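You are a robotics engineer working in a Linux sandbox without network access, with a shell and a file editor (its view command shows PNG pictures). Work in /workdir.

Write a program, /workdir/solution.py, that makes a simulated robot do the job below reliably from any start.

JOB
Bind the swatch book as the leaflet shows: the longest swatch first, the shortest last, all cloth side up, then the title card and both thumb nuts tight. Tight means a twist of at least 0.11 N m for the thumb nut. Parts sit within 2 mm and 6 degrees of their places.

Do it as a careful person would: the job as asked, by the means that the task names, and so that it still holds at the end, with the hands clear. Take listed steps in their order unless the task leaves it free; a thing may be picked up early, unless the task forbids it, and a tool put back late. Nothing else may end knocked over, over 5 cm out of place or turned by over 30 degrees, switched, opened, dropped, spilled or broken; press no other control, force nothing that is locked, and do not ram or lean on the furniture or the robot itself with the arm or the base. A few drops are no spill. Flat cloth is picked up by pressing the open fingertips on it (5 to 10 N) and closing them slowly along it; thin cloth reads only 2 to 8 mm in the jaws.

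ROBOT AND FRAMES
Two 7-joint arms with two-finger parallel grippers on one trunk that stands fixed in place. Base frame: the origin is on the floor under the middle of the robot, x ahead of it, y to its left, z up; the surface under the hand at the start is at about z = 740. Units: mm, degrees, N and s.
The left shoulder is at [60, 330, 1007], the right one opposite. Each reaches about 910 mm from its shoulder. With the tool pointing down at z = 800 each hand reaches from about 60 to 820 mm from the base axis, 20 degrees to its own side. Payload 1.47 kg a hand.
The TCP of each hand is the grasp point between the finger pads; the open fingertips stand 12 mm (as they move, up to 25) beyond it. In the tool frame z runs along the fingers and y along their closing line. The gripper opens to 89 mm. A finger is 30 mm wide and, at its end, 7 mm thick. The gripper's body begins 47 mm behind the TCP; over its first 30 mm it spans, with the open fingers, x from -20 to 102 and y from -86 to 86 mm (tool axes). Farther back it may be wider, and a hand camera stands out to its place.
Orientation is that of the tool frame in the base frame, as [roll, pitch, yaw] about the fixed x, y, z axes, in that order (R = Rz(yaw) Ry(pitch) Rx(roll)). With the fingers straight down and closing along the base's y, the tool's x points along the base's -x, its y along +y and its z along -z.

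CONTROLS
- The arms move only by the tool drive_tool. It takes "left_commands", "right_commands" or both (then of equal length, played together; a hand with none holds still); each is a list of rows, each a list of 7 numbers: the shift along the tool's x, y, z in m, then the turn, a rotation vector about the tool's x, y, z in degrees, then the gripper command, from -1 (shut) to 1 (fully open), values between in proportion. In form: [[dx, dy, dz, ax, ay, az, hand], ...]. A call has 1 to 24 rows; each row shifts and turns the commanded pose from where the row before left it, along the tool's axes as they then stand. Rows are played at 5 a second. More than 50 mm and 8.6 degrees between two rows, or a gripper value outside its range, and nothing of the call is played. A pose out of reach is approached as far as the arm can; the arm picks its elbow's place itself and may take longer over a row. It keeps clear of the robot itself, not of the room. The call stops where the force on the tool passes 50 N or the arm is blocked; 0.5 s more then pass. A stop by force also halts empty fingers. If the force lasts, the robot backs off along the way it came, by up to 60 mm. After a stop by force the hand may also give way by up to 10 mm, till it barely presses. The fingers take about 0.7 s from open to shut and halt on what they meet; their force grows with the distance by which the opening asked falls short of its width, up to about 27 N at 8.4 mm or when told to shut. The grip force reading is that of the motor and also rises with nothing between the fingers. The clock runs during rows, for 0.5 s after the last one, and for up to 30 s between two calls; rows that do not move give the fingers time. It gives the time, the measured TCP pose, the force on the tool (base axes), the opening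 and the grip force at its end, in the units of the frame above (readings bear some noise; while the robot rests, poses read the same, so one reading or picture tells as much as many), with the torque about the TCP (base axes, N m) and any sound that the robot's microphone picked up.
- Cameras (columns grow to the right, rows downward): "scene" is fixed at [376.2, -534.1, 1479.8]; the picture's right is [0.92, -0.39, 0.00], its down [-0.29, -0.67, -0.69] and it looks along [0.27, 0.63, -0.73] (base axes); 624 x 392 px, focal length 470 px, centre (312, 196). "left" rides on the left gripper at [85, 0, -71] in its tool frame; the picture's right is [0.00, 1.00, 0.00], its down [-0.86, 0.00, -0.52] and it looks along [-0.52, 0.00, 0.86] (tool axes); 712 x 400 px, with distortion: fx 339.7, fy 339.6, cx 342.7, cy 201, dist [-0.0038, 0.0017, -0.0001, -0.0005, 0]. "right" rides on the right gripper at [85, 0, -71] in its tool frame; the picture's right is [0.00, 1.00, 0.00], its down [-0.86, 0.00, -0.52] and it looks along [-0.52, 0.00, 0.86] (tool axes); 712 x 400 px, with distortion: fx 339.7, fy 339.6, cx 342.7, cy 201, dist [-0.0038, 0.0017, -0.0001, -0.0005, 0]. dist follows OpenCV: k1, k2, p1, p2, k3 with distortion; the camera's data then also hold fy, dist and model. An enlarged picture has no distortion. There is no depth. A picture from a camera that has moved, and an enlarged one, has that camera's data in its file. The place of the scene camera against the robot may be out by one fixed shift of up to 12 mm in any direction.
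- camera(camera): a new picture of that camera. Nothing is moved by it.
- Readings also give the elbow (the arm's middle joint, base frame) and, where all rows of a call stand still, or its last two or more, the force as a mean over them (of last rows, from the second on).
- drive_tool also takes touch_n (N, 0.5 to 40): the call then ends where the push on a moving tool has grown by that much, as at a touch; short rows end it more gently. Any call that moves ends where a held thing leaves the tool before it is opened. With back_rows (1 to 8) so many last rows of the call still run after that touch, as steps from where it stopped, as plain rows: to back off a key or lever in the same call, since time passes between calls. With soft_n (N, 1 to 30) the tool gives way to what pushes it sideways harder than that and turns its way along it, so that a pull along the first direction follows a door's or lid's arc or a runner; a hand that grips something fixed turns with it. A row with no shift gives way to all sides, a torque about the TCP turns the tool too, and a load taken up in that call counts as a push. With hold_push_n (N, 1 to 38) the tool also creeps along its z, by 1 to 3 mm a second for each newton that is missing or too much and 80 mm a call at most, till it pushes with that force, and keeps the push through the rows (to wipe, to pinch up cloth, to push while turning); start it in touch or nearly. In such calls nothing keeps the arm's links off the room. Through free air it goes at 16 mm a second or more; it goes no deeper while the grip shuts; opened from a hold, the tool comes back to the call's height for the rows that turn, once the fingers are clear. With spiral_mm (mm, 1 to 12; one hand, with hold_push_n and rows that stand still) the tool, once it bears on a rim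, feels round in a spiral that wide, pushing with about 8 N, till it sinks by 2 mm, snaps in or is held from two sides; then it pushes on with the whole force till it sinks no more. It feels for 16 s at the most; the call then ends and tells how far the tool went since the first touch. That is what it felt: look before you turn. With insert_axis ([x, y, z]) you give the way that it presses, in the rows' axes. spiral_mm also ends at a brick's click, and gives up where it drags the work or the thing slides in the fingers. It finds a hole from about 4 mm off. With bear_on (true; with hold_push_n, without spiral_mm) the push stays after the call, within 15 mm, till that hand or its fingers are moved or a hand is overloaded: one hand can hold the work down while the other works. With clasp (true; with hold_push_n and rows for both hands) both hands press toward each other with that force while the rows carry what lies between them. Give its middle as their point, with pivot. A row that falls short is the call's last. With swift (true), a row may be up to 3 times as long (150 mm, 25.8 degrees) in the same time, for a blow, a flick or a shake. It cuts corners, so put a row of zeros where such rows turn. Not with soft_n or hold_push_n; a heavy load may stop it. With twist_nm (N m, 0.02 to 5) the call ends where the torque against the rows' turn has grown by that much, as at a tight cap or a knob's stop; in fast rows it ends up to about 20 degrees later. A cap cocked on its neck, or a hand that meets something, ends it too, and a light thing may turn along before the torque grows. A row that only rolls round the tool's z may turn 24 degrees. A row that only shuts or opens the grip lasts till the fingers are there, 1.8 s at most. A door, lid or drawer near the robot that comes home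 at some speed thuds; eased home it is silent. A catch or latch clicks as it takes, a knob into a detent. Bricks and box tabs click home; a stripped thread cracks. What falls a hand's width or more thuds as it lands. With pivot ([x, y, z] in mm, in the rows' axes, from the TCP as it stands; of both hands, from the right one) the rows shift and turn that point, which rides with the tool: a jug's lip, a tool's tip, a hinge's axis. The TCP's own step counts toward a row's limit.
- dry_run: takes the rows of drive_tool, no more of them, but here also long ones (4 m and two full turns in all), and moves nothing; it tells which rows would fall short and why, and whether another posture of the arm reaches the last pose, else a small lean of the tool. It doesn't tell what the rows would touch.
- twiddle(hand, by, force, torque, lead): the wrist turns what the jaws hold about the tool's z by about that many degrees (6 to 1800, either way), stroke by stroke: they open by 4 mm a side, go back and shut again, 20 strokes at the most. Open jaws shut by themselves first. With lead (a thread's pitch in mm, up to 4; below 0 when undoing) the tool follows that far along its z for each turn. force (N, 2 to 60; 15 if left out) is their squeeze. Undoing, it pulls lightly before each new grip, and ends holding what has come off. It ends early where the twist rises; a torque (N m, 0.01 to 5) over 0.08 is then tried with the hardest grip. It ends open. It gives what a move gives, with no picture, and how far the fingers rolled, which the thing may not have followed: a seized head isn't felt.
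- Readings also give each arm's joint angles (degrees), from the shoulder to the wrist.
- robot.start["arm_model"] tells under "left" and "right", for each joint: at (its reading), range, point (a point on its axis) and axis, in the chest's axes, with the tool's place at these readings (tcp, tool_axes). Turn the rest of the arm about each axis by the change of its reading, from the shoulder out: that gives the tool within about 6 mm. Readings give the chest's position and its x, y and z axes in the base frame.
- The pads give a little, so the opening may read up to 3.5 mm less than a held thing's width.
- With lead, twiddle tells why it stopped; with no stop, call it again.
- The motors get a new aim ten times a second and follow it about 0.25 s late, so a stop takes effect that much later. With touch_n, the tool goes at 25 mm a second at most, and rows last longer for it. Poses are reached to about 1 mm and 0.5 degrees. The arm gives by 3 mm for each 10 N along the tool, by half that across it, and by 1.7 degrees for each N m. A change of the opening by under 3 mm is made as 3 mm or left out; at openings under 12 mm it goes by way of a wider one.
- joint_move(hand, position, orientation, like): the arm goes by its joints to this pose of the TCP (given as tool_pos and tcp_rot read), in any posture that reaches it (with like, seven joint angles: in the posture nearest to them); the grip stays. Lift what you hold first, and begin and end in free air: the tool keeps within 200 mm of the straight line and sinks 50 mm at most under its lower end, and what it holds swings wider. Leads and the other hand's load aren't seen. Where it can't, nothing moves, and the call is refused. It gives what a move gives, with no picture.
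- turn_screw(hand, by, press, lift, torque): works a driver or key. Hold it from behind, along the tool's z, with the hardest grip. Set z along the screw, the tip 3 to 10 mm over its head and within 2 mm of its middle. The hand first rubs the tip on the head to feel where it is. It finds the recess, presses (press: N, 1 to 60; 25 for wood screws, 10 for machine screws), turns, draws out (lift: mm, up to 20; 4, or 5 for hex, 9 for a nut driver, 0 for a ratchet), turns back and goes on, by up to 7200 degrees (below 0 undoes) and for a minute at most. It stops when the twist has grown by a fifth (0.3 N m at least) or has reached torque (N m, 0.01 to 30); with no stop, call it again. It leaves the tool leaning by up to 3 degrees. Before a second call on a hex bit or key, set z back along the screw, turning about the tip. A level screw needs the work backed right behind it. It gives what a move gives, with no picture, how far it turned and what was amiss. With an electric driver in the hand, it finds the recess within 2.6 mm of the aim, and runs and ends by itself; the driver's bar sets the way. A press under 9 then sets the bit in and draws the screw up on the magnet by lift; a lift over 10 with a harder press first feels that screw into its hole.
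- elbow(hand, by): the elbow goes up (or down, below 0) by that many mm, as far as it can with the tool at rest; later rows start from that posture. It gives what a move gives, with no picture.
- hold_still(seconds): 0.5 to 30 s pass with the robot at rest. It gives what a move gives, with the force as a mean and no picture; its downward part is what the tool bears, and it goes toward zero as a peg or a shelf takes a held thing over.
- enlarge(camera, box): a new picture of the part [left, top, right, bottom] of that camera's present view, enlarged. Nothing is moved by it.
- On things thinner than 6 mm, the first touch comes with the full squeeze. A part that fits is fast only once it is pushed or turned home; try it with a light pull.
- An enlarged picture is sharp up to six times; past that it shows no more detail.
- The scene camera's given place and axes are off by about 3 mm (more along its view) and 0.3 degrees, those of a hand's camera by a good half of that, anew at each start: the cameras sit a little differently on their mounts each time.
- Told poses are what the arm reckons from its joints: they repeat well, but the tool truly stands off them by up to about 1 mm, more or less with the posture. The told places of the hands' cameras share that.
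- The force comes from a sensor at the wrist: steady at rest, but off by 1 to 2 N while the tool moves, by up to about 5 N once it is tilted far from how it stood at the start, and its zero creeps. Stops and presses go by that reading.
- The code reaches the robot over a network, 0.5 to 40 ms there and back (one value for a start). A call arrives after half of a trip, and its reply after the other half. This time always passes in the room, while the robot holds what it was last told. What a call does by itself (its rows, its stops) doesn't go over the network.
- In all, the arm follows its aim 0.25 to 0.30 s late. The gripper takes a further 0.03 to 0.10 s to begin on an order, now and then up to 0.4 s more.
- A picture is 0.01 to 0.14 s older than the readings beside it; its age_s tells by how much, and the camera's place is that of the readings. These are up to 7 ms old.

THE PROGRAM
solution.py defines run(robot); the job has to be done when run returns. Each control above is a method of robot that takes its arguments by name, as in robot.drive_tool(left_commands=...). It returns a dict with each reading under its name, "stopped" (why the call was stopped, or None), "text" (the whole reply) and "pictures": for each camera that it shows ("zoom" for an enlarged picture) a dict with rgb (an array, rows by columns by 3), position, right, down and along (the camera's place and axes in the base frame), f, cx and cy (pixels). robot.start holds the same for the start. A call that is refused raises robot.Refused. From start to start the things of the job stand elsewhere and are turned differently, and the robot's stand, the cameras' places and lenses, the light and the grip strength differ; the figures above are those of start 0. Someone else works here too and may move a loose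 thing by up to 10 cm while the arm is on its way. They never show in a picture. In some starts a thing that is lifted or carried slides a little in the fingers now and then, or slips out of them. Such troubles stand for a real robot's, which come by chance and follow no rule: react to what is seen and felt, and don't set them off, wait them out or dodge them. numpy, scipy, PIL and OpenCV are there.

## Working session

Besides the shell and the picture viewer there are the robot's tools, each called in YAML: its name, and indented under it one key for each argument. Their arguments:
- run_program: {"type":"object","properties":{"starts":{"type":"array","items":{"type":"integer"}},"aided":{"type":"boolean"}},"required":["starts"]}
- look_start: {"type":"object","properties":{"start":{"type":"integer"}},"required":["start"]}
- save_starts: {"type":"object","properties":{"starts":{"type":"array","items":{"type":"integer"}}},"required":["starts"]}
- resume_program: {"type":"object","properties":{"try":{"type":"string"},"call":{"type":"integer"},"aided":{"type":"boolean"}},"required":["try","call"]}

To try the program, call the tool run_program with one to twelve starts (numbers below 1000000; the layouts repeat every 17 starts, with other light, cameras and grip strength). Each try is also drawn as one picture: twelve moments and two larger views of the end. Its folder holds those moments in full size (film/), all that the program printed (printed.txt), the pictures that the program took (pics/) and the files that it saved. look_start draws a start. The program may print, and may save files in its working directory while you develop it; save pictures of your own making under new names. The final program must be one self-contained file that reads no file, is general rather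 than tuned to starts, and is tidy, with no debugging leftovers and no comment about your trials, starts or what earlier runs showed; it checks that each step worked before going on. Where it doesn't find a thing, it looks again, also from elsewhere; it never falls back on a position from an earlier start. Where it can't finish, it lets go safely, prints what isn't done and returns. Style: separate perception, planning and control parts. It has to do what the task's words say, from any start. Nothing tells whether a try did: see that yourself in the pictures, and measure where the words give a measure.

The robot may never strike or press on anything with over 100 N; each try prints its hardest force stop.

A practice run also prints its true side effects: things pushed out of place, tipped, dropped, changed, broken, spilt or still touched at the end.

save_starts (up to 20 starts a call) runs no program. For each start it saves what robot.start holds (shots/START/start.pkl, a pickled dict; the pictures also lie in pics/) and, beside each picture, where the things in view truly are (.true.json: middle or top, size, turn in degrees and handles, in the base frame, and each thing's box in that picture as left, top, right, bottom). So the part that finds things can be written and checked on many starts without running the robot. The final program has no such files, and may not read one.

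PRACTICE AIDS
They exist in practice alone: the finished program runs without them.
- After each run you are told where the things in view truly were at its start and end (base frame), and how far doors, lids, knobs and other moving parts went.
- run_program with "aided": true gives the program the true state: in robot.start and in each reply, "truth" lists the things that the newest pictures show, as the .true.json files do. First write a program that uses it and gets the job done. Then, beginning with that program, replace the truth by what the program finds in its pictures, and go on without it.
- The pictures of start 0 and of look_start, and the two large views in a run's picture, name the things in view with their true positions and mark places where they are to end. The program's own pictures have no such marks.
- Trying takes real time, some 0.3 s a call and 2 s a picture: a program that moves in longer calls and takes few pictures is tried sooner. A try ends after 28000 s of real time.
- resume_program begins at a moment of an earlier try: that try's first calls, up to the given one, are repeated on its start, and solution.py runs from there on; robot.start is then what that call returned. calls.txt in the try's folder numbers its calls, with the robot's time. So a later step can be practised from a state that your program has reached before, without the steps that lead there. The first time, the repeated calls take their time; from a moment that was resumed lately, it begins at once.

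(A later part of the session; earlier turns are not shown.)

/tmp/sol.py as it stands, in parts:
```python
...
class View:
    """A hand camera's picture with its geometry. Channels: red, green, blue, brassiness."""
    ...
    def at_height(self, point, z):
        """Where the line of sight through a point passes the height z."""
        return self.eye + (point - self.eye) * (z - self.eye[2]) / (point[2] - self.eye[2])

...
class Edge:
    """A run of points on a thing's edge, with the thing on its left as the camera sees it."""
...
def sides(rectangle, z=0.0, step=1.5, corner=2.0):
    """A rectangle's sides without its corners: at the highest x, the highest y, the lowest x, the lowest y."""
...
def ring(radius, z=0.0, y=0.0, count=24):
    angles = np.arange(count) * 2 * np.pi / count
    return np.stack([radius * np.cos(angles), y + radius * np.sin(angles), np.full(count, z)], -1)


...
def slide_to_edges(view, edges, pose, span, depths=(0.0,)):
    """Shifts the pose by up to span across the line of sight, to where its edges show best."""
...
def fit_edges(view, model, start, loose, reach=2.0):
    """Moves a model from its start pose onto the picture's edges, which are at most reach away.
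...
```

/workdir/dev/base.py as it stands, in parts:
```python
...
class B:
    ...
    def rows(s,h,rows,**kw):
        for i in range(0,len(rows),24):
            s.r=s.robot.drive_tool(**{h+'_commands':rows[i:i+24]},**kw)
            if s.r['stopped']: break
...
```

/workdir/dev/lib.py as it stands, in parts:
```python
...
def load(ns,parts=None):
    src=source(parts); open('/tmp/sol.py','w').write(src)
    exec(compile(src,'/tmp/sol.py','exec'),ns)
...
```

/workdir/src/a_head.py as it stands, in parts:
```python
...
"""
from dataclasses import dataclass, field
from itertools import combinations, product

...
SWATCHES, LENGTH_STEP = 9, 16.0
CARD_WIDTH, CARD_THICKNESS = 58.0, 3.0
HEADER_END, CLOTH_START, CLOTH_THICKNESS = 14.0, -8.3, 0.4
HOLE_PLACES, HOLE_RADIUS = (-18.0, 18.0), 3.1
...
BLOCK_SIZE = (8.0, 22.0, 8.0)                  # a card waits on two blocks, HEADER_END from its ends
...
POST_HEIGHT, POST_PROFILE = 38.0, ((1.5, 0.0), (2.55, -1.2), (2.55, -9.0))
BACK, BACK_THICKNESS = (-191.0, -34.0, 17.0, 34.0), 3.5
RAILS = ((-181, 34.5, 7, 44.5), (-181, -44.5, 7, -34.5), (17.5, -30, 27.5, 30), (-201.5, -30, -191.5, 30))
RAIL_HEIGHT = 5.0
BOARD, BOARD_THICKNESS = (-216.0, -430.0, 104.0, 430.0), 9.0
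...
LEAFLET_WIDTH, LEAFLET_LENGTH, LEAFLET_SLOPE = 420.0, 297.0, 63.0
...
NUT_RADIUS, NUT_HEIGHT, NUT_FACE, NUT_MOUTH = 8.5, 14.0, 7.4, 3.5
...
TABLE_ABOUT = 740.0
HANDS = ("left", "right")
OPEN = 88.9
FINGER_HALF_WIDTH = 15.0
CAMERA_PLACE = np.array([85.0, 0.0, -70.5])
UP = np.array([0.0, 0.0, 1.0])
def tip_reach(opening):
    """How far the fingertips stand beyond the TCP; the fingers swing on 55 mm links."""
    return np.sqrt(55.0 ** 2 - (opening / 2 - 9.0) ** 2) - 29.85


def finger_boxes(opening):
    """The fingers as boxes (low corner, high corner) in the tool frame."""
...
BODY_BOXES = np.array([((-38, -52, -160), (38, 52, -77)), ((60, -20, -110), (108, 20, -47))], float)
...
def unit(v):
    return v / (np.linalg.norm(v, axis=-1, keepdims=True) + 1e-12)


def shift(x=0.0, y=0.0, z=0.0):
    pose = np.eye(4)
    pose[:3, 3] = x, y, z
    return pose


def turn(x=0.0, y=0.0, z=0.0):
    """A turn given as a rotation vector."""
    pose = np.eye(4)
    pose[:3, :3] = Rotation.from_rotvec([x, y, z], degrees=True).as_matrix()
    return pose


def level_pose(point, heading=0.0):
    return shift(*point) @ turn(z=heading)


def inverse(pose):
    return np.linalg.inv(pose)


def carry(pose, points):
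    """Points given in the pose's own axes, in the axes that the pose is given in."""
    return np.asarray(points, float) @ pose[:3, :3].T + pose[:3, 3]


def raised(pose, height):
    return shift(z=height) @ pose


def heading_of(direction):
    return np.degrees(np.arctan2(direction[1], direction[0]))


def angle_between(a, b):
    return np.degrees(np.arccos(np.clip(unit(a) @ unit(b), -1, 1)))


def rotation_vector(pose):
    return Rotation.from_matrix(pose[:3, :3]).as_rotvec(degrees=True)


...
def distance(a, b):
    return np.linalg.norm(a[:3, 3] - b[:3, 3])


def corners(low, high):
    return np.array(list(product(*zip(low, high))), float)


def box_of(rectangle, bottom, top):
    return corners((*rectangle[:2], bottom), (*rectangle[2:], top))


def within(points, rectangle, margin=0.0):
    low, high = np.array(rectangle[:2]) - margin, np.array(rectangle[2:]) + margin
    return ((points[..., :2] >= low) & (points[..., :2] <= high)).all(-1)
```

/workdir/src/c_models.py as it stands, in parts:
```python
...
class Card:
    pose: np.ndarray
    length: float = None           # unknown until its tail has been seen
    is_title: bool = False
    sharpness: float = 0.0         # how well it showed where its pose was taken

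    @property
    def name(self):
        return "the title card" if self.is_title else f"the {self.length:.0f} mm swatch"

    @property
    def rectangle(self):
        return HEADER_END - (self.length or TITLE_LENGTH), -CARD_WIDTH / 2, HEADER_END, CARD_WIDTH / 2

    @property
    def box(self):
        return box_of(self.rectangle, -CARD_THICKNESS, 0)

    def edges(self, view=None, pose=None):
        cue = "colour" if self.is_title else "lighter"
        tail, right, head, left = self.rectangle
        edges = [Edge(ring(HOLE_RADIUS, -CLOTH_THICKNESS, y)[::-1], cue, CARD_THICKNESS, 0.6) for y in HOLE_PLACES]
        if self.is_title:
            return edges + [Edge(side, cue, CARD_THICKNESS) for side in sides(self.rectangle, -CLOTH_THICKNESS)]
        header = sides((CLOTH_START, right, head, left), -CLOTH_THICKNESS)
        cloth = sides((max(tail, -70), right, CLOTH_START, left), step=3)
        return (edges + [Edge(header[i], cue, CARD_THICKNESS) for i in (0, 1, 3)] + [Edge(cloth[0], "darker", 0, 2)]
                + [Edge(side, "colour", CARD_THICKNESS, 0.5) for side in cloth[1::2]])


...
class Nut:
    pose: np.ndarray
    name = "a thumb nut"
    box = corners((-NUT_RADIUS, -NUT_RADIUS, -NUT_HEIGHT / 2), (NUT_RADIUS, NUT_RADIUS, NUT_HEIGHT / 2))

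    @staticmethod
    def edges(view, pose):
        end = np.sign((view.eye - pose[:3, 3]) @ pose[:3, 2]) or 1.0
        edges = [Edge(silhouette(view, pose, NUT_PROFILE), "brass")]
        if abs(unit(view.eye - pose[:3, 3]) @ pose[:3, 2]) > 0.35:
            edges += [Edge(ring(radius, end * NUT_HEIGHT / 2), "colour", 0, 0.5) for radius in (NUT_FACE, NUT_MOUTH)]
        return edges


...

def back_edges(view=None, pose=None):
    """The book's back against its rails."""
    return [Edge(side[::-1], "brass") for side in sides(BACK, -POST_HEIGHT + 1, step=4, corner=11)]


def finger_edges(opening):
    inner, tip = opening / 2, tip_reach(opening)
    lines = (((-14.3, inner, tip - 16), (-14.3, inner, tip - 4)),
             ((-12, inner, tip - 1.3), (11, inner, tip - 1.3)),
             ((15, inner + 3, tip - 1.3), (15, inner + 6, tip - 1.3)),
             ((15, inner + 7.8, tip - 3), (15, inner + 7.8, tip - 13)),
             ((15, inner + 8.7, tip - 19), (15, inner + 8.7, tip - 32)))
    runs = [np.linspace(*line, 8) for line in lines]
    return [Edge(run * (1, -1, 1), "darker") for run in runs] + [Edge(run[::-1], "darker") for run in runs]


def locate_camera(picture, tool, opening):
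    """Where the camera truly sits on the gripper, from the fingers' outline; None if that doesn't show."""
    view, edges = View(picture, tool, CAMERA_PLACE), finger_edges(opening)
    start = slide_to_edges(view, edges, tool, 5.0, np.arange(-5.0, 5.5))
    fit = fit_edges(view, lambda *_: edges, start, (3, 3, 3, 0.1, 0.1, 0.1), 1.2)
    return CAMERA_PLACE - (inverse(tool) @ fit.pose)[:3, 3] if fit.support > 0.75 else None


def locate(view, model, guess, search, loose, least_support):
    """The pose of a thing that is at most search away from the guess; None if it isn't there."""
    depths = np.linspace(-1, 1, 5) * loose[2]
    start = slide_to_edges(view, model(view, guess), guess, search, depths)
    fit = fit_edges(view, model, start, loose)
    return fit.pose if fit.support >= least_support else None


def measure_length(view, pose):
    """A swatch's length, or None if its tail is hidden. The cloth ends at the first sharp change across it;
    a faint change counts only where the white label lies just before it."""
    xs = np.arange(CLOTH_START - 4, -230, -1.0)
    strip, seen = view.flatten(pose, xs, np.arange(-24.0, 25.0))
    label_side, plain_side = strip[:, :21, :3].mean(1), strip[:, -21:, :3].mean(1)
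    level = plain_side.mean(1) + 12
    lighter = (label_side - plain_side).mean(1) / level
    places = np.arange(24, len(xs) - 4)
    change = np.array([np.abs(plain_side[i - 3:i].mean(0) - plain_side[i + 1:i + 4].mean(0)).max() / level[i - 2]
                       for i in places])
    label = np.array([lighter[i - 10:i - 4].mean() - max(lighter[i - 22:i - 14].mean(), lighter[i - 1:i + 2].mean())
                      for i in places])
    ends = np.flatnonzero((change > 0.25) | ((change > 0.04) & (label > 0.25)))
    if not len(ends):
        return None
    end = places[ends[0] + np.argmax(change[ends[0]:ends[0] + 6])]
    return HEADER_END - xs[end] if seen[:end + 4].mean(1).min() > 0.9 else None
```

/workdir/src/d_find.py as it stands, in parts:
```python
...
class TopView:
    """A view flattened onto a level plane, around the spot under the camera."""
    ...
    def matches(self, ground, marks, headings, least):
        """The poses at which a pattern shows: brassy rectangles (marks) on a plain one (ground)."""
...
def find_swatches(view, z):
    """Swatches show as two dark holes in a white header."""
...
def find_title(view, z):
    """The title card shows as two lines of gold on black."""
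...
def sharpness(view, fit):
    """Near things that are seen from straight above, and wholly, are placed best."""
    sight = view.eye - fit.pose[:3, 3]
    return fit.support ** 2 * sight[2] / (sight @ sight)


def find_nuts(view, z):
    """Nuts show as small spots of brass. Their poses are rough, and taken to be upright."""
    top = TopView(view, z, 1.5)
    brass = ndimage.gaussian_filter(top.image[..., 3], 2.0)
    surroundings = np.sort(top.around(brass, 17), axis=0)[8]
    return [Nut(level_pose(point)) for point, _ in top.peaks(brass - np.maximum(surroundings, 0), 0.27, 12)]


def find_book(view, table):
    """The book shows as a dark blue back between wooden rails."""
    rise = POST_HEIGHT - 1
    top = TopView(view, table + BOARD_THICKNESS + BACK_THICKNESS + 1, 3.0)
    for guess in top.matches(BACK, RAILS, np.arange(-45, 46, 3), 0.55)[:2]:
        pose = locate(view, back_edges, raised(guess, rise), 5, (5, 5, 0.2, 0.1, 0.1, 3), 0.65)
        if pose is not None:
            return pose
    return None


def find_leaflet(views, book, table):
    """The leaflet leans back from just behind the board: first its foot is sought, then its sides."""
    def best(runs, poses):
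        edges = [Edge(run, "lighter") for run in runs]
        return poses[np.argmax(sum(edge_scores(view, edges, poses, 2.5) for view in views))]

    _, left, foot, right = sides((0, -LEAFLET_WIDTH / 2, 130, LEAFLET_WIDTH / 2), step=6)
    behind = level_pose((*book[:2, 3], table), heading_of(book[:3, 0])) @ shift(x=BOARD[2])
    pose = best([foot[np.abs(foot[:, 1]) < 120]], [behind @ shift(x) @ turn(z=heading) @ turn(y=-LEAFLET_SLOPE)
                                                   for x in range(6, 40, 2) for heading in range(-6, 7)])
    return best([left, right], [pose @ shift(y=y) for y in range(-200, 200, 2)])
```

View /workdir/pics/m.png

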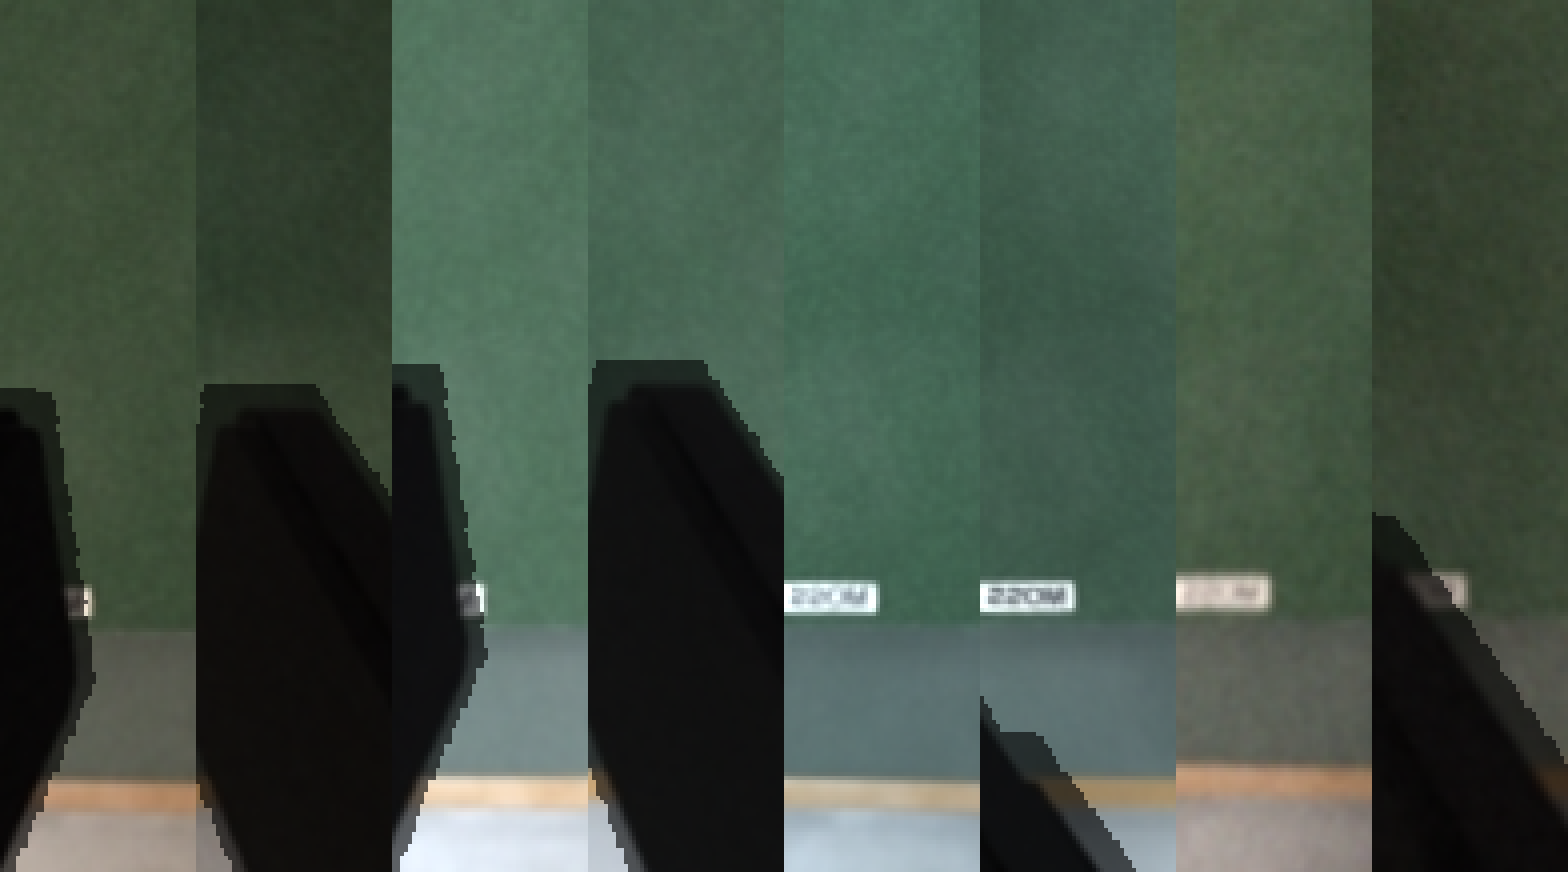

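```bash
cd /workdir && python3 - <<'EOF'
s=open('src/c_models.py').read()
a=s.index("def back_edges"); b=s.index("def finger_edges")
s=s[:a]+'''def rail_edges(view=None, pose=None):
    """The long sides of the wooden rails around the book's back."""
    top = RAIL_HEIGHT - BACK_THICKNESS - POST_HEIGHT
    return [Edge(side, "brass") for rail in RAILS for side in sides(rail, top, step=4) if len(side) > 4]


'''+s[b:]
open('src/c_models.py','w').write(s)
s=open('src/d_find.py').read()
a=s.index("    rise = POST_HEIGHT - 1"); b=s.index("def find_leaflet")
s=s[:a]+'''    board = table + BOARD_THICKNESS
    for guess in TopView(view, board + RAIL_HEIGHT, 3.0).matches(BACK, RAILS, np.arange(-45, 46, 3), 0.45)[:3]:
        guess[2, 3] = board + BACK_THICKNESS + POST_HEIGHT
        pose = locate(view, rail_edges, guess, 5, (5, 5, 0.2, 0.1, 0.1, 3), 0.75)
        if pose is not None:
            return pose
    return None


'''+s[b:]
open('src/d_find.py','w').write(s)
EOF
cat > src/e_scene.py <<'EOF'
# ======================================================================================
# Perception: what is known of the scene
# ======================================================================================

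class Scene:
    """The book, the leaflet and the loose parts as they were last seen."""

    def __init__(self):
        self.table = TABLE_ABOUT
        self.book = self.leaflet = None
        self.cards, self.nuts = [], []         # those that lie loose
        self.blocks = []
        self.bound = []                        # the cards on the posts, from the back up
        self.closed_posts = []                 # the places of the posts that carry a nut

    @property
    def swatches(self):
        return [card for card in self.cards if not card.is_title]

    @property
    def stack_top(self):
        """The height of the top card, or of the back, in the book's frame."""
        return CARD_THICKNESS * len(self.bound) - POST_HEIGHT

    def set_book(self, pose):
        self.book = level_pose(pose[:3, 3], heading_of(pose[:3, 0]))

    def take_in_cards(self, view, with_title):
        z = self.table + BOARD_THICKNESS + BLOCK_SIZE[2] + CARD_THICKNESS
        for seen in find_swatches(view, z) + (find_title(view, z) if with_title else []):
            if not self.on_posts(seen.pose) and not self.behind_leaflet(view, seen.pose[:3, 3]):
                self.merge_card(seen)

    def merge_card(self, seen):
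        """A card is known again by its place or, if it was moved, by its length."""
        kin = [card for card in self.cards if card.is_title == seen.is_title]
        here = [card for card in kin if distance(card.pose, seen.pose) < 9
                and angle_between(card.pose[:3, 0], seen.pose[:3, 0]) < 8]
        alike = [card for card in kin if card.length and seen.length
                 and abs(card.length - seen.length) < LENGTH_STEP / 2]
        if not here and not alike:
            self.cards.append(seen)
            return
        known = (alike or here)[0]
        self.cards = [card for card in self.cards if card is known or card not in here or card.length]
        if known not in here or seen.sharpness > known.sharpness:
            known.pose, known.sharpness = seen.pose, seen.sharpness
        known.length = known.length or seen.length

    def take_in_nuts(self, view):
        for seen in find_nuts(view, self.table + BOARD_THICKNESS + NUT_HEIGHT / 2):
            spot = seen.pose[:3, 3]
            if self.behind_leaflet(view, spot) or self.other_brass(view, spot):
                continue
            spot[:] = view.at_height(spot, self.ground(spot) + NUT_HEIGHT / 2)
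            seen.sharpness = sharpness(view, Fit(seen.pose, 1.0))
            known = [nut for nut in self.nuts if np.linalg.norm(nut.pose[:2, 3] - spot[:2]) < 2 * NUT_RADIUS - 3]
            if not known:
                self.nuts.append(seen)
            elif seen.sharpness > known[0].sharpness:
                known[0].pose, known[0].sharpness = seen.pose, seen.sharpness

    def note_blocks(self):
        """The blocks that the cards rest on stay behind when these are taken."""
        board = self.table + BOARD_THICKNESS
        for card in self.cards:
            for x in (0, 2 * HEADER_END - card.length):
                self.blocks.append(level_pose((*carry(card.pose, (x, 0, 0))[:2], board), heading_of(card.pose[:3, 0])))

    def ground(self, point):
        on_board = within(carry(inverse(self.book), point), BOARD, 1.0)
        return self.table + BOARD_THICKNESS * on_board

    def on_posts(self, pose):
        local = inverse(self.book) @ pose
        return bool(self.bound) and np.linalg.norm(local[:2, 3]) < 9 and local[2, 3] < self.stack_top + 9

    def behind_leaflet(self, view, point):
        eye, point = carry(inverse(self.leaflet), [view.eye, point])
        crossing = eye + (point - eye) * eye[2] / (eye[2] - point[2])
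        return within(crossing, (0, -LEAFLET_WIDTH / 2, LEAFLET_LENGTH, LEAFLET_WIDTH / 2))

    def other_brass(self, view, point):
        """Whether a brassy spot belongs to a card or a post."""
        def lies_over(pose, rectangle):
            return within(carry(inverse(pose), view.at_height(point, pose[2, 3])), rectangle)

        posts = [(raised(self.book, z), (-7, y - 7, 7, y + 7)) for y in HOLE_PLACES for z in range(-36, 9, 4)]
        return any(lies_over(*part) for part in posts + [(c.pose, c.rectangle) for c in self.cards + self.bound])

    def solids(self, without=()):
        """All that stands on the table, as (pose, box)."""
        board = -POST_HEIGHT - BACK_THICKNESS
        parts = [box_of(BOARD, board - BOARD_THICKNESS, board), box_of(BACK, board, -POST_HEIGHT)]
        parts += [box_of(rail, board, board + RAIL_HEIGHT) for rail in RAILS]
        parts += [box_of((-3, y - 3, 3, y + 3), board, 0) for y in HOLE_PLACES]
        parts += [Nut.box + (0, y, self.stack_top + NUT_HEIGHT / 2) for y in self.closed_posts]
        block = corners(np.multiply(BLOCK_SIZE, (-0.5, -0.5, 0)), np.multiply(BLOCK_SIZE, (0.5, 0.5, 1)))
        leaflet = box_of((-6, -LEAFLET_WIDTH / 2 - 6, LEAFLET_LENGTH + 6, LEAFLET_WIDTH / 2 + 6), 0, 6)
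        return ([(self.book, box) for box in parts] + [(pose, block) for pose in self.blocks]
                + [(thing.pose, thing.box) for thing in self.cards + self.bound + self.nuts if thing not in without]
                + [(self.leaflet, leaflet)])
EOF
python3 - <<'EOF'
s=open('/workdir/src/c_models.py').read()
s=s.replace('''    pose: np.ndarray
    name = "a thumb nut"
''','''    pose: np.ndarray
    sharpness: float = 0.0
    name = "a thumb nut"
''')
s=s.replace('''    @staticmethod
    def edges(view, pose):
        end''','''    @property
    def upright(self):
        return abs(self.pose[2, 2]) > 0.7

    @staticmethod
    def edges(view, pose):
        end''')
s=s.replace('''def measure_length''','''def locate_nut(view, spot, search):
    """The pose of a nut that stands or lies near a spot; None if there is none."""
    postures = [np.eye(4)] + [turn(z=heading) @ turn(y=90) for heading in range(0, 180, 20)]
    fits = []
    for posture in postures:
        guess = shift(*spot) @ posture
        start = slide_to_edges(view, Nut.edges(view, guess), guess, search)
        loose = (3, 3, 1, 1, 1, 1) if posture is postures[0] else (1, 3, 3, 12, 1, 1)
        fits.append(fit_edges(view, Nut.edges, start, loose))
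        if fits[0].support > 0.85:
            break
    best = max(fits, key=lambda fit: fit.support)
    return best.pose if best.support > 0.5 else None


def measure_length''')
open('/workdir/src/c_models.py','w').write(s)
EOF
cat > src/f_plan.py <<'EOF'
# ======================================================================================
# Planning
# ======================================================================================

SHOULDERS = {"left": np.array([60.0, 330.0, 1007.0]), "right": np.array([60.0, -330.0, 1007.0])}
UPPER_ARM, FOREARM, FOREARM_BEND, WRIST_OFFSET, WRIST_TO_TCP = 297.7, 351.2, 12.75, 76.0, 247.0
LOOK_HEIGHT = 55.0           # a thing is looked at from this far over its grip
FINGER_GAP = 1.5             # the least room under the fingers where they must not touch


def leaning(lean, heading=0.0):
    """The tool pointing down, its camera toward the heading, its fingers then swung that way by lean."""
    return turn(z=heading) @ turn(y=-lean) @ turn(x=180)


def on_corner(lean, width):
    """The tool's pose that has the fingers' lowest corner at the origin."""
    return leaning(lean) @ shift(FINGER_HALF_WIDTH, 0, -tip_reach(width))


def tool_heading(tool):
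    """The way that the camera's side of the tool faces, read off the jaws' level closing line."""
    return heading_of(tool[:3, 1]) + 90


def bearing(hand, point):
    return heading_of(point - SHOULDERS[hand])


def wrist_roll(hand, tool):
    return (tool_heading(tool) - bearing(hand, tool[:3, 3]) + 180) % 360 - 180


def strain(hand, tool):
    """What a pose costs the arm: it grows near full stretch, a straight wrist and the end of its roll."""
    axis = tool[:3, 2]
    span = tool[:3, 3] - WRIST_TO_TCP * axis - SHOULDERS[hand]
    along, across = span @ axis, np.linalg.norm(np.cross(span, axis)) - WRIST_OFFSET
    stretch = np.hypot(along, across)
    spare = UPPER_ARM + FOREARM - stretch
    if spare < 8 or stretch < 200:
        return np.inf
    droop = np.degrees(np.arccos((FOREARM ** 2 + stretch ** 2 - UPPER_ARM ** 2) / (2 * FOREARM * stretch)))
    bend = np.degrees(np.arctan2(across, along)) - droop - FOREARM_BEND
    roll = abs(wrist_roll(hand, tool))
    if bend < 10 or roll > 140:
        return np.inf
    return max(40 - spare, 0) / 10 + max(30 - bend, 0) / 7 + max(roll - 60, 0) / 40


@lru_cache(maxsize=None)
def gripper_points(opening):
    """Points all over the gripper, in the tool frame."""
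    points = []
    for low, high in np.vstack([finger_boxes(opening), BODY_BOXES]):
        step = 3 if high[2] > 5 else 8
        grid = np.array(list(product(*(np.linspace(a, b, int((b - a) / step) + 2) for a, b in zip(low, high)))))
        points.append(grid[(np.isclose(grid, low) | np.isclose(grid, high)).any(1)])
    return np.vstack(points)


def box_points(box, step=4.0):
    """Points all over a box's underside and top."""
    low, high = box.min(0), box.max(0)
    xs, ys = (np.linspace(a, b, int((b - a) / step) + 2) for a, b in zip(low[:2], high[:2]))
    return np.array(list(product(xs, ys, (low[2], high[2]))))


class Relief:
    """The heights of all that the gripper has to keep clear of, on a 1 mm grid."""
    LOW, SIZE = np.array([150, -850]), (1050, 1800)

    def __init__(self, scene, without=()):
        slices = []
        for pose, box in scene.solids(without):
            low, high = box.min(0), box.max(0)
            cuts = np.linspace(low[0], high[0], 2 + int(abs(pose[2, 0]) * (high[0] - low[0]) / 1.5))
            slices += [carry(pose, corners((a, *low[1:]), (b, *high[1:]))) for a, b in zip(cuts, cuts[1:])]
        heights = np.full(self.SIZE, scene.table, np.float32)
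        for points in sorted(slices, key=lambda points: points[:, 2].max()):
            outline = np.round(points[:, :2] - self.LOW)[:, ::-1].astype(np.int32)
            cv2.fillConvexPoly(heights, cv2.convexHull(outline), float(points[:, 2].max()))
        self.widened = {0: heights}

    def under(self, points, margin=0):
        """The greatest height within margin of each point."""
        if margin not in self.widened:
            disc = cv2.getStructuringElement(cv2.MORPH_ELLIPSE, (2 * margin + 1,) * 2)
            self.widened[margin] = cv2.dilate(self.widened[0], disc)
        cells = np.clip(np.round(points[:, :2] - self.LOW).astype(int), 0, np.subtract(self.SIZE, 1))
        return self.widened[margin][cells[:, 0], cells[:, 1]]

    def room(self, points, margin):
        """How far the points could sink; below 0, how far they have to rise."""
        return (points[:, 2] - self.under(points, margin)).min()

    def room_for_jaws(self, tool, width, opening, margin):
        """The same for jaws that grip a width at this pose, and come or go with their tips as deep."""
        opened = tool @ shift(z=tip_reach(width) - tip_reach(opening))
        return min(self.room(carry(pose, gripper_points(round(gap))), margin)
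                   for pose, gap in ((tool, width), (opened, opening)))


@dataclass
class Grip:
    """One way to take a thing. Of the poses that a round thing may be said to have, pose is the one meant."""
    pose: np.ndarray
    hold: np.ndarray           # the tool's pose in the thing's frame, once the jaws are shut
    width: float
    depth: float               # how far the fingers reach down its side
    least_depth: float
    cost: float
    hand: str = None
    opening: float = None      # of the jaws on their way in
    goal: np.ndarray = None    # the thing's pose where it is to go

    @property
    def tool(self):
        return self.pose @ self.hold


def card_grips(card, depth):
    """Across the long edges, with the camera toward the holes."""
    farthest = -card.rectangle[0] - 4
    best = min(farthest - 4, 45)
    for lean, behind in product((0, 6, 12, 18, 24, 30, 36, 42), np.arange(14, min(farthest, 76) + 1, 4)):
        hold = shift(-behind - 15 * (lean == 0), 0, -depth) @ on_corner(lean, CARD_WIDTH)
        yield Grip(card.pose, hold, CARD_WIDTH, depth, 1.8, abs(lean - 14) / 12 + abs(behind - best) / 20)


def nut_grips(nut, for_turning):
    """Across the knurling. A nut that is to be turned has to lie on the tool's axis."""
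    width, middle = 2 * NUT_RADIUS, nut.pose[:3, 3]
    if not nut.upright:
        for side in (0, 180):
            pose = level_pose(middle, heading_of(nut.pose[:3, 2]) + side) @ turn(y=90)
            hold = turn(y=-90) @ shift(-5, 0, 1 - NUT_RADIUS) @ on_corner(0, width)
            yield Grip(pose, hold, width, 2 * NUT_RADIUS - 1, NUT_RADIUS + 3, 0)
        return
    styles = [(0, 15, 10)] if for_turning else [(0, 15, 11), (0, 7, 11), (0, 23, 11), (15, 6, 12), (25, 5, 12),
                                                (35, 5, 12), (42, 4, 12)]
    for (lean, behind, depth), heading in product(styles, range(0, 360, 10)):
        hold = shift(-behind, 0, NUT_HEIGHT / 2 - depth) @ on_corner(lean, width)
        least = depth - (1.5 if for_turning else 6 if lean == 0 else 4)
        yield Grip(level_pose(middle, heading), hold, width, depth, least, lean / 20 + (lean == 0 and behind != 15))


def choose_grip(grips, goals, relief, hand_at_work):
    """The cheapest grip with which one hand reaches the thing and one of its goals; None if there is none."""
    options, ends = [], {}
    for grip, hand in product(grips, HANDS):
        key = hand, grip.hold.tobytes()
        if key not in ends:
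            ends[key] = min(((strain(hand, goal @ grip.hold) + cost, i) for i, (cost, goal) in enumerate(goals)),
                            default=(np.inf, None))
        cost = grip.cost + ends[key][0] + (hand != hand_at_work)
        if np.isfinite(cost):
            cost += max(strain(hand, grip.tool), strain(hand, raised(grip.tool, LOOK_HEIGHT)))
            options.append(replace(grip, hand=hand, goal=goals[ends[key][1]][1], cost=cost))
    best = None
    for grip in sorted((grip for grip in options if np.isfinite(grip.cost)), key=lambda grip: grip.cost):
        if best and grip.cost >= best.cost:
            break
        for spare, margin, penalty in ((14, 4, 0.0), (10, 3, 1.0), (8, 2, 2.5), (6, 1, 5.0)):
            lost = max(-relief.room_for_jaws(grip.tool, grip.width, grip.width + spare, margin), 0)
            cost = grip.cost + penalty + lost
            if grip.depth - lost >= grip.least_depth and (not best or cost < best.cost):
                best = replace(grip, cost=cost, opening=grip.width + spare, depth=grip.depth - lost,
                               hold=inverse(grip.pose) @ raised(grip.tool, lost))
            if not lost:
                break
    return best


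def free_places(scene, relief, thing):
    """Level, empty places to put a thing down, from where one hand can take it on to the posts: (cost, pose)."""
    is_card = isinstance(thing, Card)
    outline = box_points(thing.box, 6) * (1, 1.5, 0) if is_card else ring(22)
    heading = heading_of(scene.book[:3, 0])
    places = []
    for x, y in product(range(-290, 71, 20), range(-400, 401, 25)):
        spot = carry(scene.book, (x, y, 0))
        spot[2] = scene.ground(spot)
        around = carry(level_pose(spot, heading), np.vstack([outline, np.zeros(3)]))
        if around[:, 0].min() < NEAREST_GROUND or np.abs(relief.under(around, 12) - spot[2]).max() > 1 \
                or spot[2] - relief.under(around).min() > 1:
            continue
        onward = min(strain(hand, shift(*spot + 20 * UP) @ leaning(0, heading))
                     + strain(hand, scene.book @ leaning(0)) for hand in HANDS)
        if np.isfinite(onward):
            places.append((onward + np.linalg.norm(spot - thing.pose[:3, 3]) / 150, spot))
    goals = []
    for cost, spot in sorted(places, key=lambda place: place[0])[:60]:
        if is_card:
            goals.append((cost, level_pose(spot + CARD_THICKNESS * UP, heading)))
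        elif thing.upright:
            goals += [(cost, level_pose(spot + NUT_HEIGHT / 2 * UP, h)) for h in (-45, 0, 45)]
        else:
            goals += [(cost, level_pose(spot + 10 * UP, h) @ turn(y=90 - RIGHTING_LEAN)) for h in (-90, -60, 60, 90)]
    return goals


def viewpoint(spot, height, hand_at_work, relief=None, hands=HANDS):
    """The hand and tool pose from which to look at a spot, with the camera that far over it."""
    options = []
    for hand, lean, share in product(hands, (0, 10, 20, 30, 40, 50), (0, 0.5, 1)):
        posture = leaning(lean, share * bearing(hand, spot))
        sight = posture[:3, :3] @ unit(np.array([-0.44, 0.0, 0.9]))
        tool = shift(*spot + sight * height / sight[2]) @ posture @ shift(*-CAMERA_PLACE)
        if not relief or relief.room(carry(tool, gripper_points(round(OPEN))), 12) > 15:
            options.append((strain(hand, tool) + abs(lean - 22) / 15 + share + 1.5 * (hand != hand_at_work), hand, tool))
    cost, hand, tool = min(options, key=lambda option: option[0], default=(np.inf, None, None))
    return (hand, tool) if np.isfinite(cost) else None


def between(start, end, share):
    pose = start @ turn(*share * rotation_vector(inverse(start) @ end))
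    pose[:3, 3] = start[:3, 3] + share * (end[:3, 3] - start[:3, 3])
    return pose


def route(hand, start, end, lowest, relief, load):
    """Waypoints that go up, across no lower than lowest, and down. Where the leaflet is in the way they
    draw back toward the robot. load holds the points of the gripper and of what it carries."""
    up, down = (raised(pose, max(lowest - carry(pose, load)[:, 2].min(), 0)) for pose in (start, end))
    for retreat in (0, 60, 120, 200):
        way = [up, shift(x=-retreat) @ up, shift(x=-retreat) @ down, down]
        rolls = [wrist_roll(hand, pose) for pose in way[1:3]]
        if abs(rolls[0] - rolls[1]) > 120:
            middle = (way[1][:3, 3] + way[2][:3, 3]) / 2
            way.insert(2, shift(*middle) @ leaning(0, bearing(hand, middle) + np.mean(rolls)))
        poses = [between(a, b, share) for a, b in zip(way, way[1:]) for share in np.linspace(0.1, 0.9, 9)]
        if not relief or all(relief.room(carry(pose, load), 1) > 0 for pose in poses):
            break
    return way + [end]
EOF
cat > src/g_control.py <<'EOF'
# ======================================================================================
# Control
# ======================================================================================

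class Mishap(Exception):
    """A step didn't work; it may be tried again."""


class Arm:
    """One arm with its gripper and camera."""
    ROWS_PER_CALL, TURN_PER_ROW, ROLL_PER_ROW = 24, 8.0, 22.0

    def __init__(self, robot, hand):
        self.robot, self.hand = robot, hand
        self.readings = robot.start
        self.opening = OPEN            # the one last asked for
        self.camera_places = []
        picture = robot.start["pictures"][hand]
        self.camera_axes = np.array([picture["right"], picture["down"], picture["along"]]) @ self.tool[:3, :3]
        self.lens, self.picture_size = picture, np.array(np.shape(picture["rgb"])[1::-1])

    def reading(self, name):
        return self.readings[f"{self.hand}_{name}"]

    @property
    def tool(self):
        pose = shift(*self.reading("tool_pos"))
        pose[:3, :3] = Rotation.from_euler("xyz", self.reading("tcp_rot"), degrees=True).as_matrix()
        return pose

    @property
    def width(self):
        return self.reading("width")

    def row(self, step=np.eye(4)):
        return [*map(float, step[:3, 3] / 1000), *map(float, rotation_vector(step)), 2 * self.opening / OPEN - 1]

    def play(self, rows, **options):
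        """Plays the rows and tells whether they were stopped."""
        for first in range(0, len(rows), self.ROWS_PER_CALL):
            commands = {f"{self.hand}_commands": rows[first:first + self.ROWS_PER_CALL]}
            self.readings = self.robot.drive_tool(**commands, **options)
            if self.readings["stopped"]:
                return True
        return False

    def rows_through(self, waypoints, stride):
        poses = [self.tool]
        for end in waypoints:
            start = poses[-1]
            angle = np.linalg.norm(rotation_vector(inverse(start) @ end))
            count = int(np.ceil(max(distance(start, end) / stride, angle / self.TURN_PER_ROW) - 1e-3))
            poses += [between(start, end, (i + 1) / count) for i in range(count)]
        return [self.row(inverse(a) @ b) for a, b in zip(poses, poses[1:])]

    def move(self, *waypoints, stride=40.0):
        """Through free air."""
        if self.play(self.rows_through(waypoints, stride) + [self.row()]):
            raise Mishap(f"the {self.hand} hand was stopped: {self.readings['stopped']}")
        if distance(self.tool, waypoints[-1]) > 5:
            raise Mishap(f"the {self.hand} hand fell short of its aim")

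    def feel(self, end, force, stride=2.5):
        """Slowly toward end; tells whether it was stopped on the way."""
        return self.play(self.rows_through([end], stride) or [self.row()], touch_n=force)

    def settle(self, end, point, tolerance):
        """Moves to end until a point that rides with the tool stands within tolerance of its place there."""
        for _ in range(5):
            miss = carry(self.tool, point) - carry(end, point)
            if np.linalg.norm(miss * (1, 1, 0.4)) < tolerance and abs(rotation_vector(self.tool @ inverse(end))[2]) < 0.4:
                break
            self.move(end, stride=20)

    def set_jaws(self, opening):
        self.opening = opening
        self.play([self.row()] * 2)

    def unwind(self):
        """Rolls the wrist to the middle of its range, which brings the camera to the far side."""
        model = self.robot.start["arm_model"][self.hand]
        angle = -self.reading("joint angles")[6] * np.sign(np.dot(model["axis"][6], model["tool_axes"][2]))
        count = int(abs(angle) / self.ROLL_PER_ROW) + 1
        self.play([self.row(turn(z=angle / count))] * count)

    @property
    def camera_place(self):
        return np.median(self.camera_places, axis=0) if self.camera_places else CAMERA_PLACE

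    def look(self):
        """A whole picture. The first ones also show, by the fingers, where the camera sits."""
        self.readings = self.robot.camera(camera=self.hand)
        picture = self.readings["pictures"][self.hand]
        if len(self.camera_places) < 5 and self.width > OPEN - 1:
            place = locate_camera(picture, self.tool, self.width)
            self.camera_places += [] if place is None else [place]
        return View(picture, self.tool, self.camera_place, self.width)

    def look_closely(self, points):
        """An enlarged picture that holds the points."""
        local = (carry(inverse(self.tool), points) - self.camera_place) @ self.camera_axes.T
        pixels = local[:, :2] / local[:, 2:] * self.lens["f"] + (self.lens["cx"], self.lens["cy"])
        size = self.picture_size * np.clip((np.ptp(pixels, axis=0) / self.picture_size).max(), 1 / 6, 1)
        low = np.clip((pixels.min(0) + pixels.max(0) - size) / 2, 0, self.picture_size - size)
        self.readings = self.robot.enlarge(camera=self.hand, box=[int(edge) for edge in (*low, *(low + size))])
        return View(self.readings["pictures"]["zoom"], self.tool, self.camera_place, self.width)
EOF
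python3 - <<'EOF'
s=open('/workdir/src/a_head.py').read()
s=s.replace("from dataclasses import dataclass, field\n","from dataclasses import dataclass, replace\nfrom functools import lru_cache\n")
open('/workdir/src/a_head.py','w').write(s)
s=open('/workdir/src/f_plan.py').read()
s=s.replace("FINGER_GAP = 1.5 ","NEAREST_GROUND = 380.0       # nothing is put down nearer to the robot\nRIGHTING_LEAN = 62.0         # the hand's swing that lets a lying nut drop onto its end\nFINGER_GAP = 1.5 ")
open('/workdir/src/f_plan.py','w').write(s)
EOF
python3 - <<'EOF'
import pickle
st=pickle.load(open('/workdir/shots/0/start.pkl','rb')); print(st.keys()); print({k:(v if k!='rgb' else v.shape) for k,v in st['pictures']['left'].items()})
EOF
cat runs/007_start0/calls.txt | head -40 | cut -c1-200; ls runs/007_start0 runs/007_start0/pics | head -30
```

```text
dict_keys(['stopped', 'text', 'time_s', 'left_tool_pos', 'left_tcp_rot', 'left_force', 'left_ft_torque', 'left_width', 'left_finger_force', 'left_joint angles', 'left_elbow', 'right_tool_pos', 'right_tcp_rot', 'right_force', 'right_ft_torque', 'right_width', 'right_finger_force', 'right_joint angles', 'right_elbow', 'chest position', 'chest axes', 'pictures', 'arm_model'])
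{'position': array([ 341.2,  181.5, 1143. ]), 'right': array([-1.1e-03,  1.0e+00,  1.0e-04]), 'down': array([0.8566, 0.0009, 0.5159]), 'along': array([ 5.159e-01,  7.000e-04, -8.566e-01]), 'f': 339.7, 'cx': 342.7, 'cy': 201.0, 'fy': 339.6, 'dist': array([-0.0038,  0.0017, -0.0001, -0.0005,  0.    ]), 'model': 'radial', 'age_s': 0.09, 'rgb': (400, 712, 3)}
1 2.4 s drive_tool
2 4.3 s drive_tool
3 6.0 s drive_tool
4 8.6 s drive_tool
5 8.6 s camera
6 10.3 s drive_tool
7 10.3 s camera
8 12.7 s drive_tool
9 12.7 s camera
10 14.4 s drive_tool
11 14.4 s camera
12 16.4 s drive_tool
13 18.1 s drive_tool
14 18.1 s camera
15 19.5 s drive_tool
16 19.5 s camera
17 20.3 s drive_tool
18 20.3 s camera
19 22.1 s drive_tool
20 22.1 s camera
21 24.8 s drive_tool
22 28.2 s drive_tool
23 29.3 s drive_tool
24 30.5 s drive_tool
25 31.6 s drive_tool
26 32.8 s drive_tool
27 33.9 s drive_tool
28 35.3 s drive_tool
29 36.4 s drive_tool
30 37.6 s drive_tool
31 38.9 s drive_tool
32 40.1 s drive_tool
33 41.2 s drive_tool
34 42.4 s drive_tool
35 44.5 s drive_tool
36 44.6 s camera
37 45.5 s drive_tool
38 46.9 s drive_tool
39 48.5 s drive_tool
40 48.6 s camera
runs/007_start0:
calls.txt
film
film.png
log.pkl
pics
printed.txt
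solution.py

runs/007_start0/pics:
000_left.json
000_left.png
000_right.json
000_right.png
000_scene.json
000_scene.png
006_left.json
006_left.png
008_left.json
008_left.png
011_left.json
011_left.png
013_left.json
013_left.png
017_right.json
017_right.png
019_right.json
019_right.png
021_right.json
021_right.png
```

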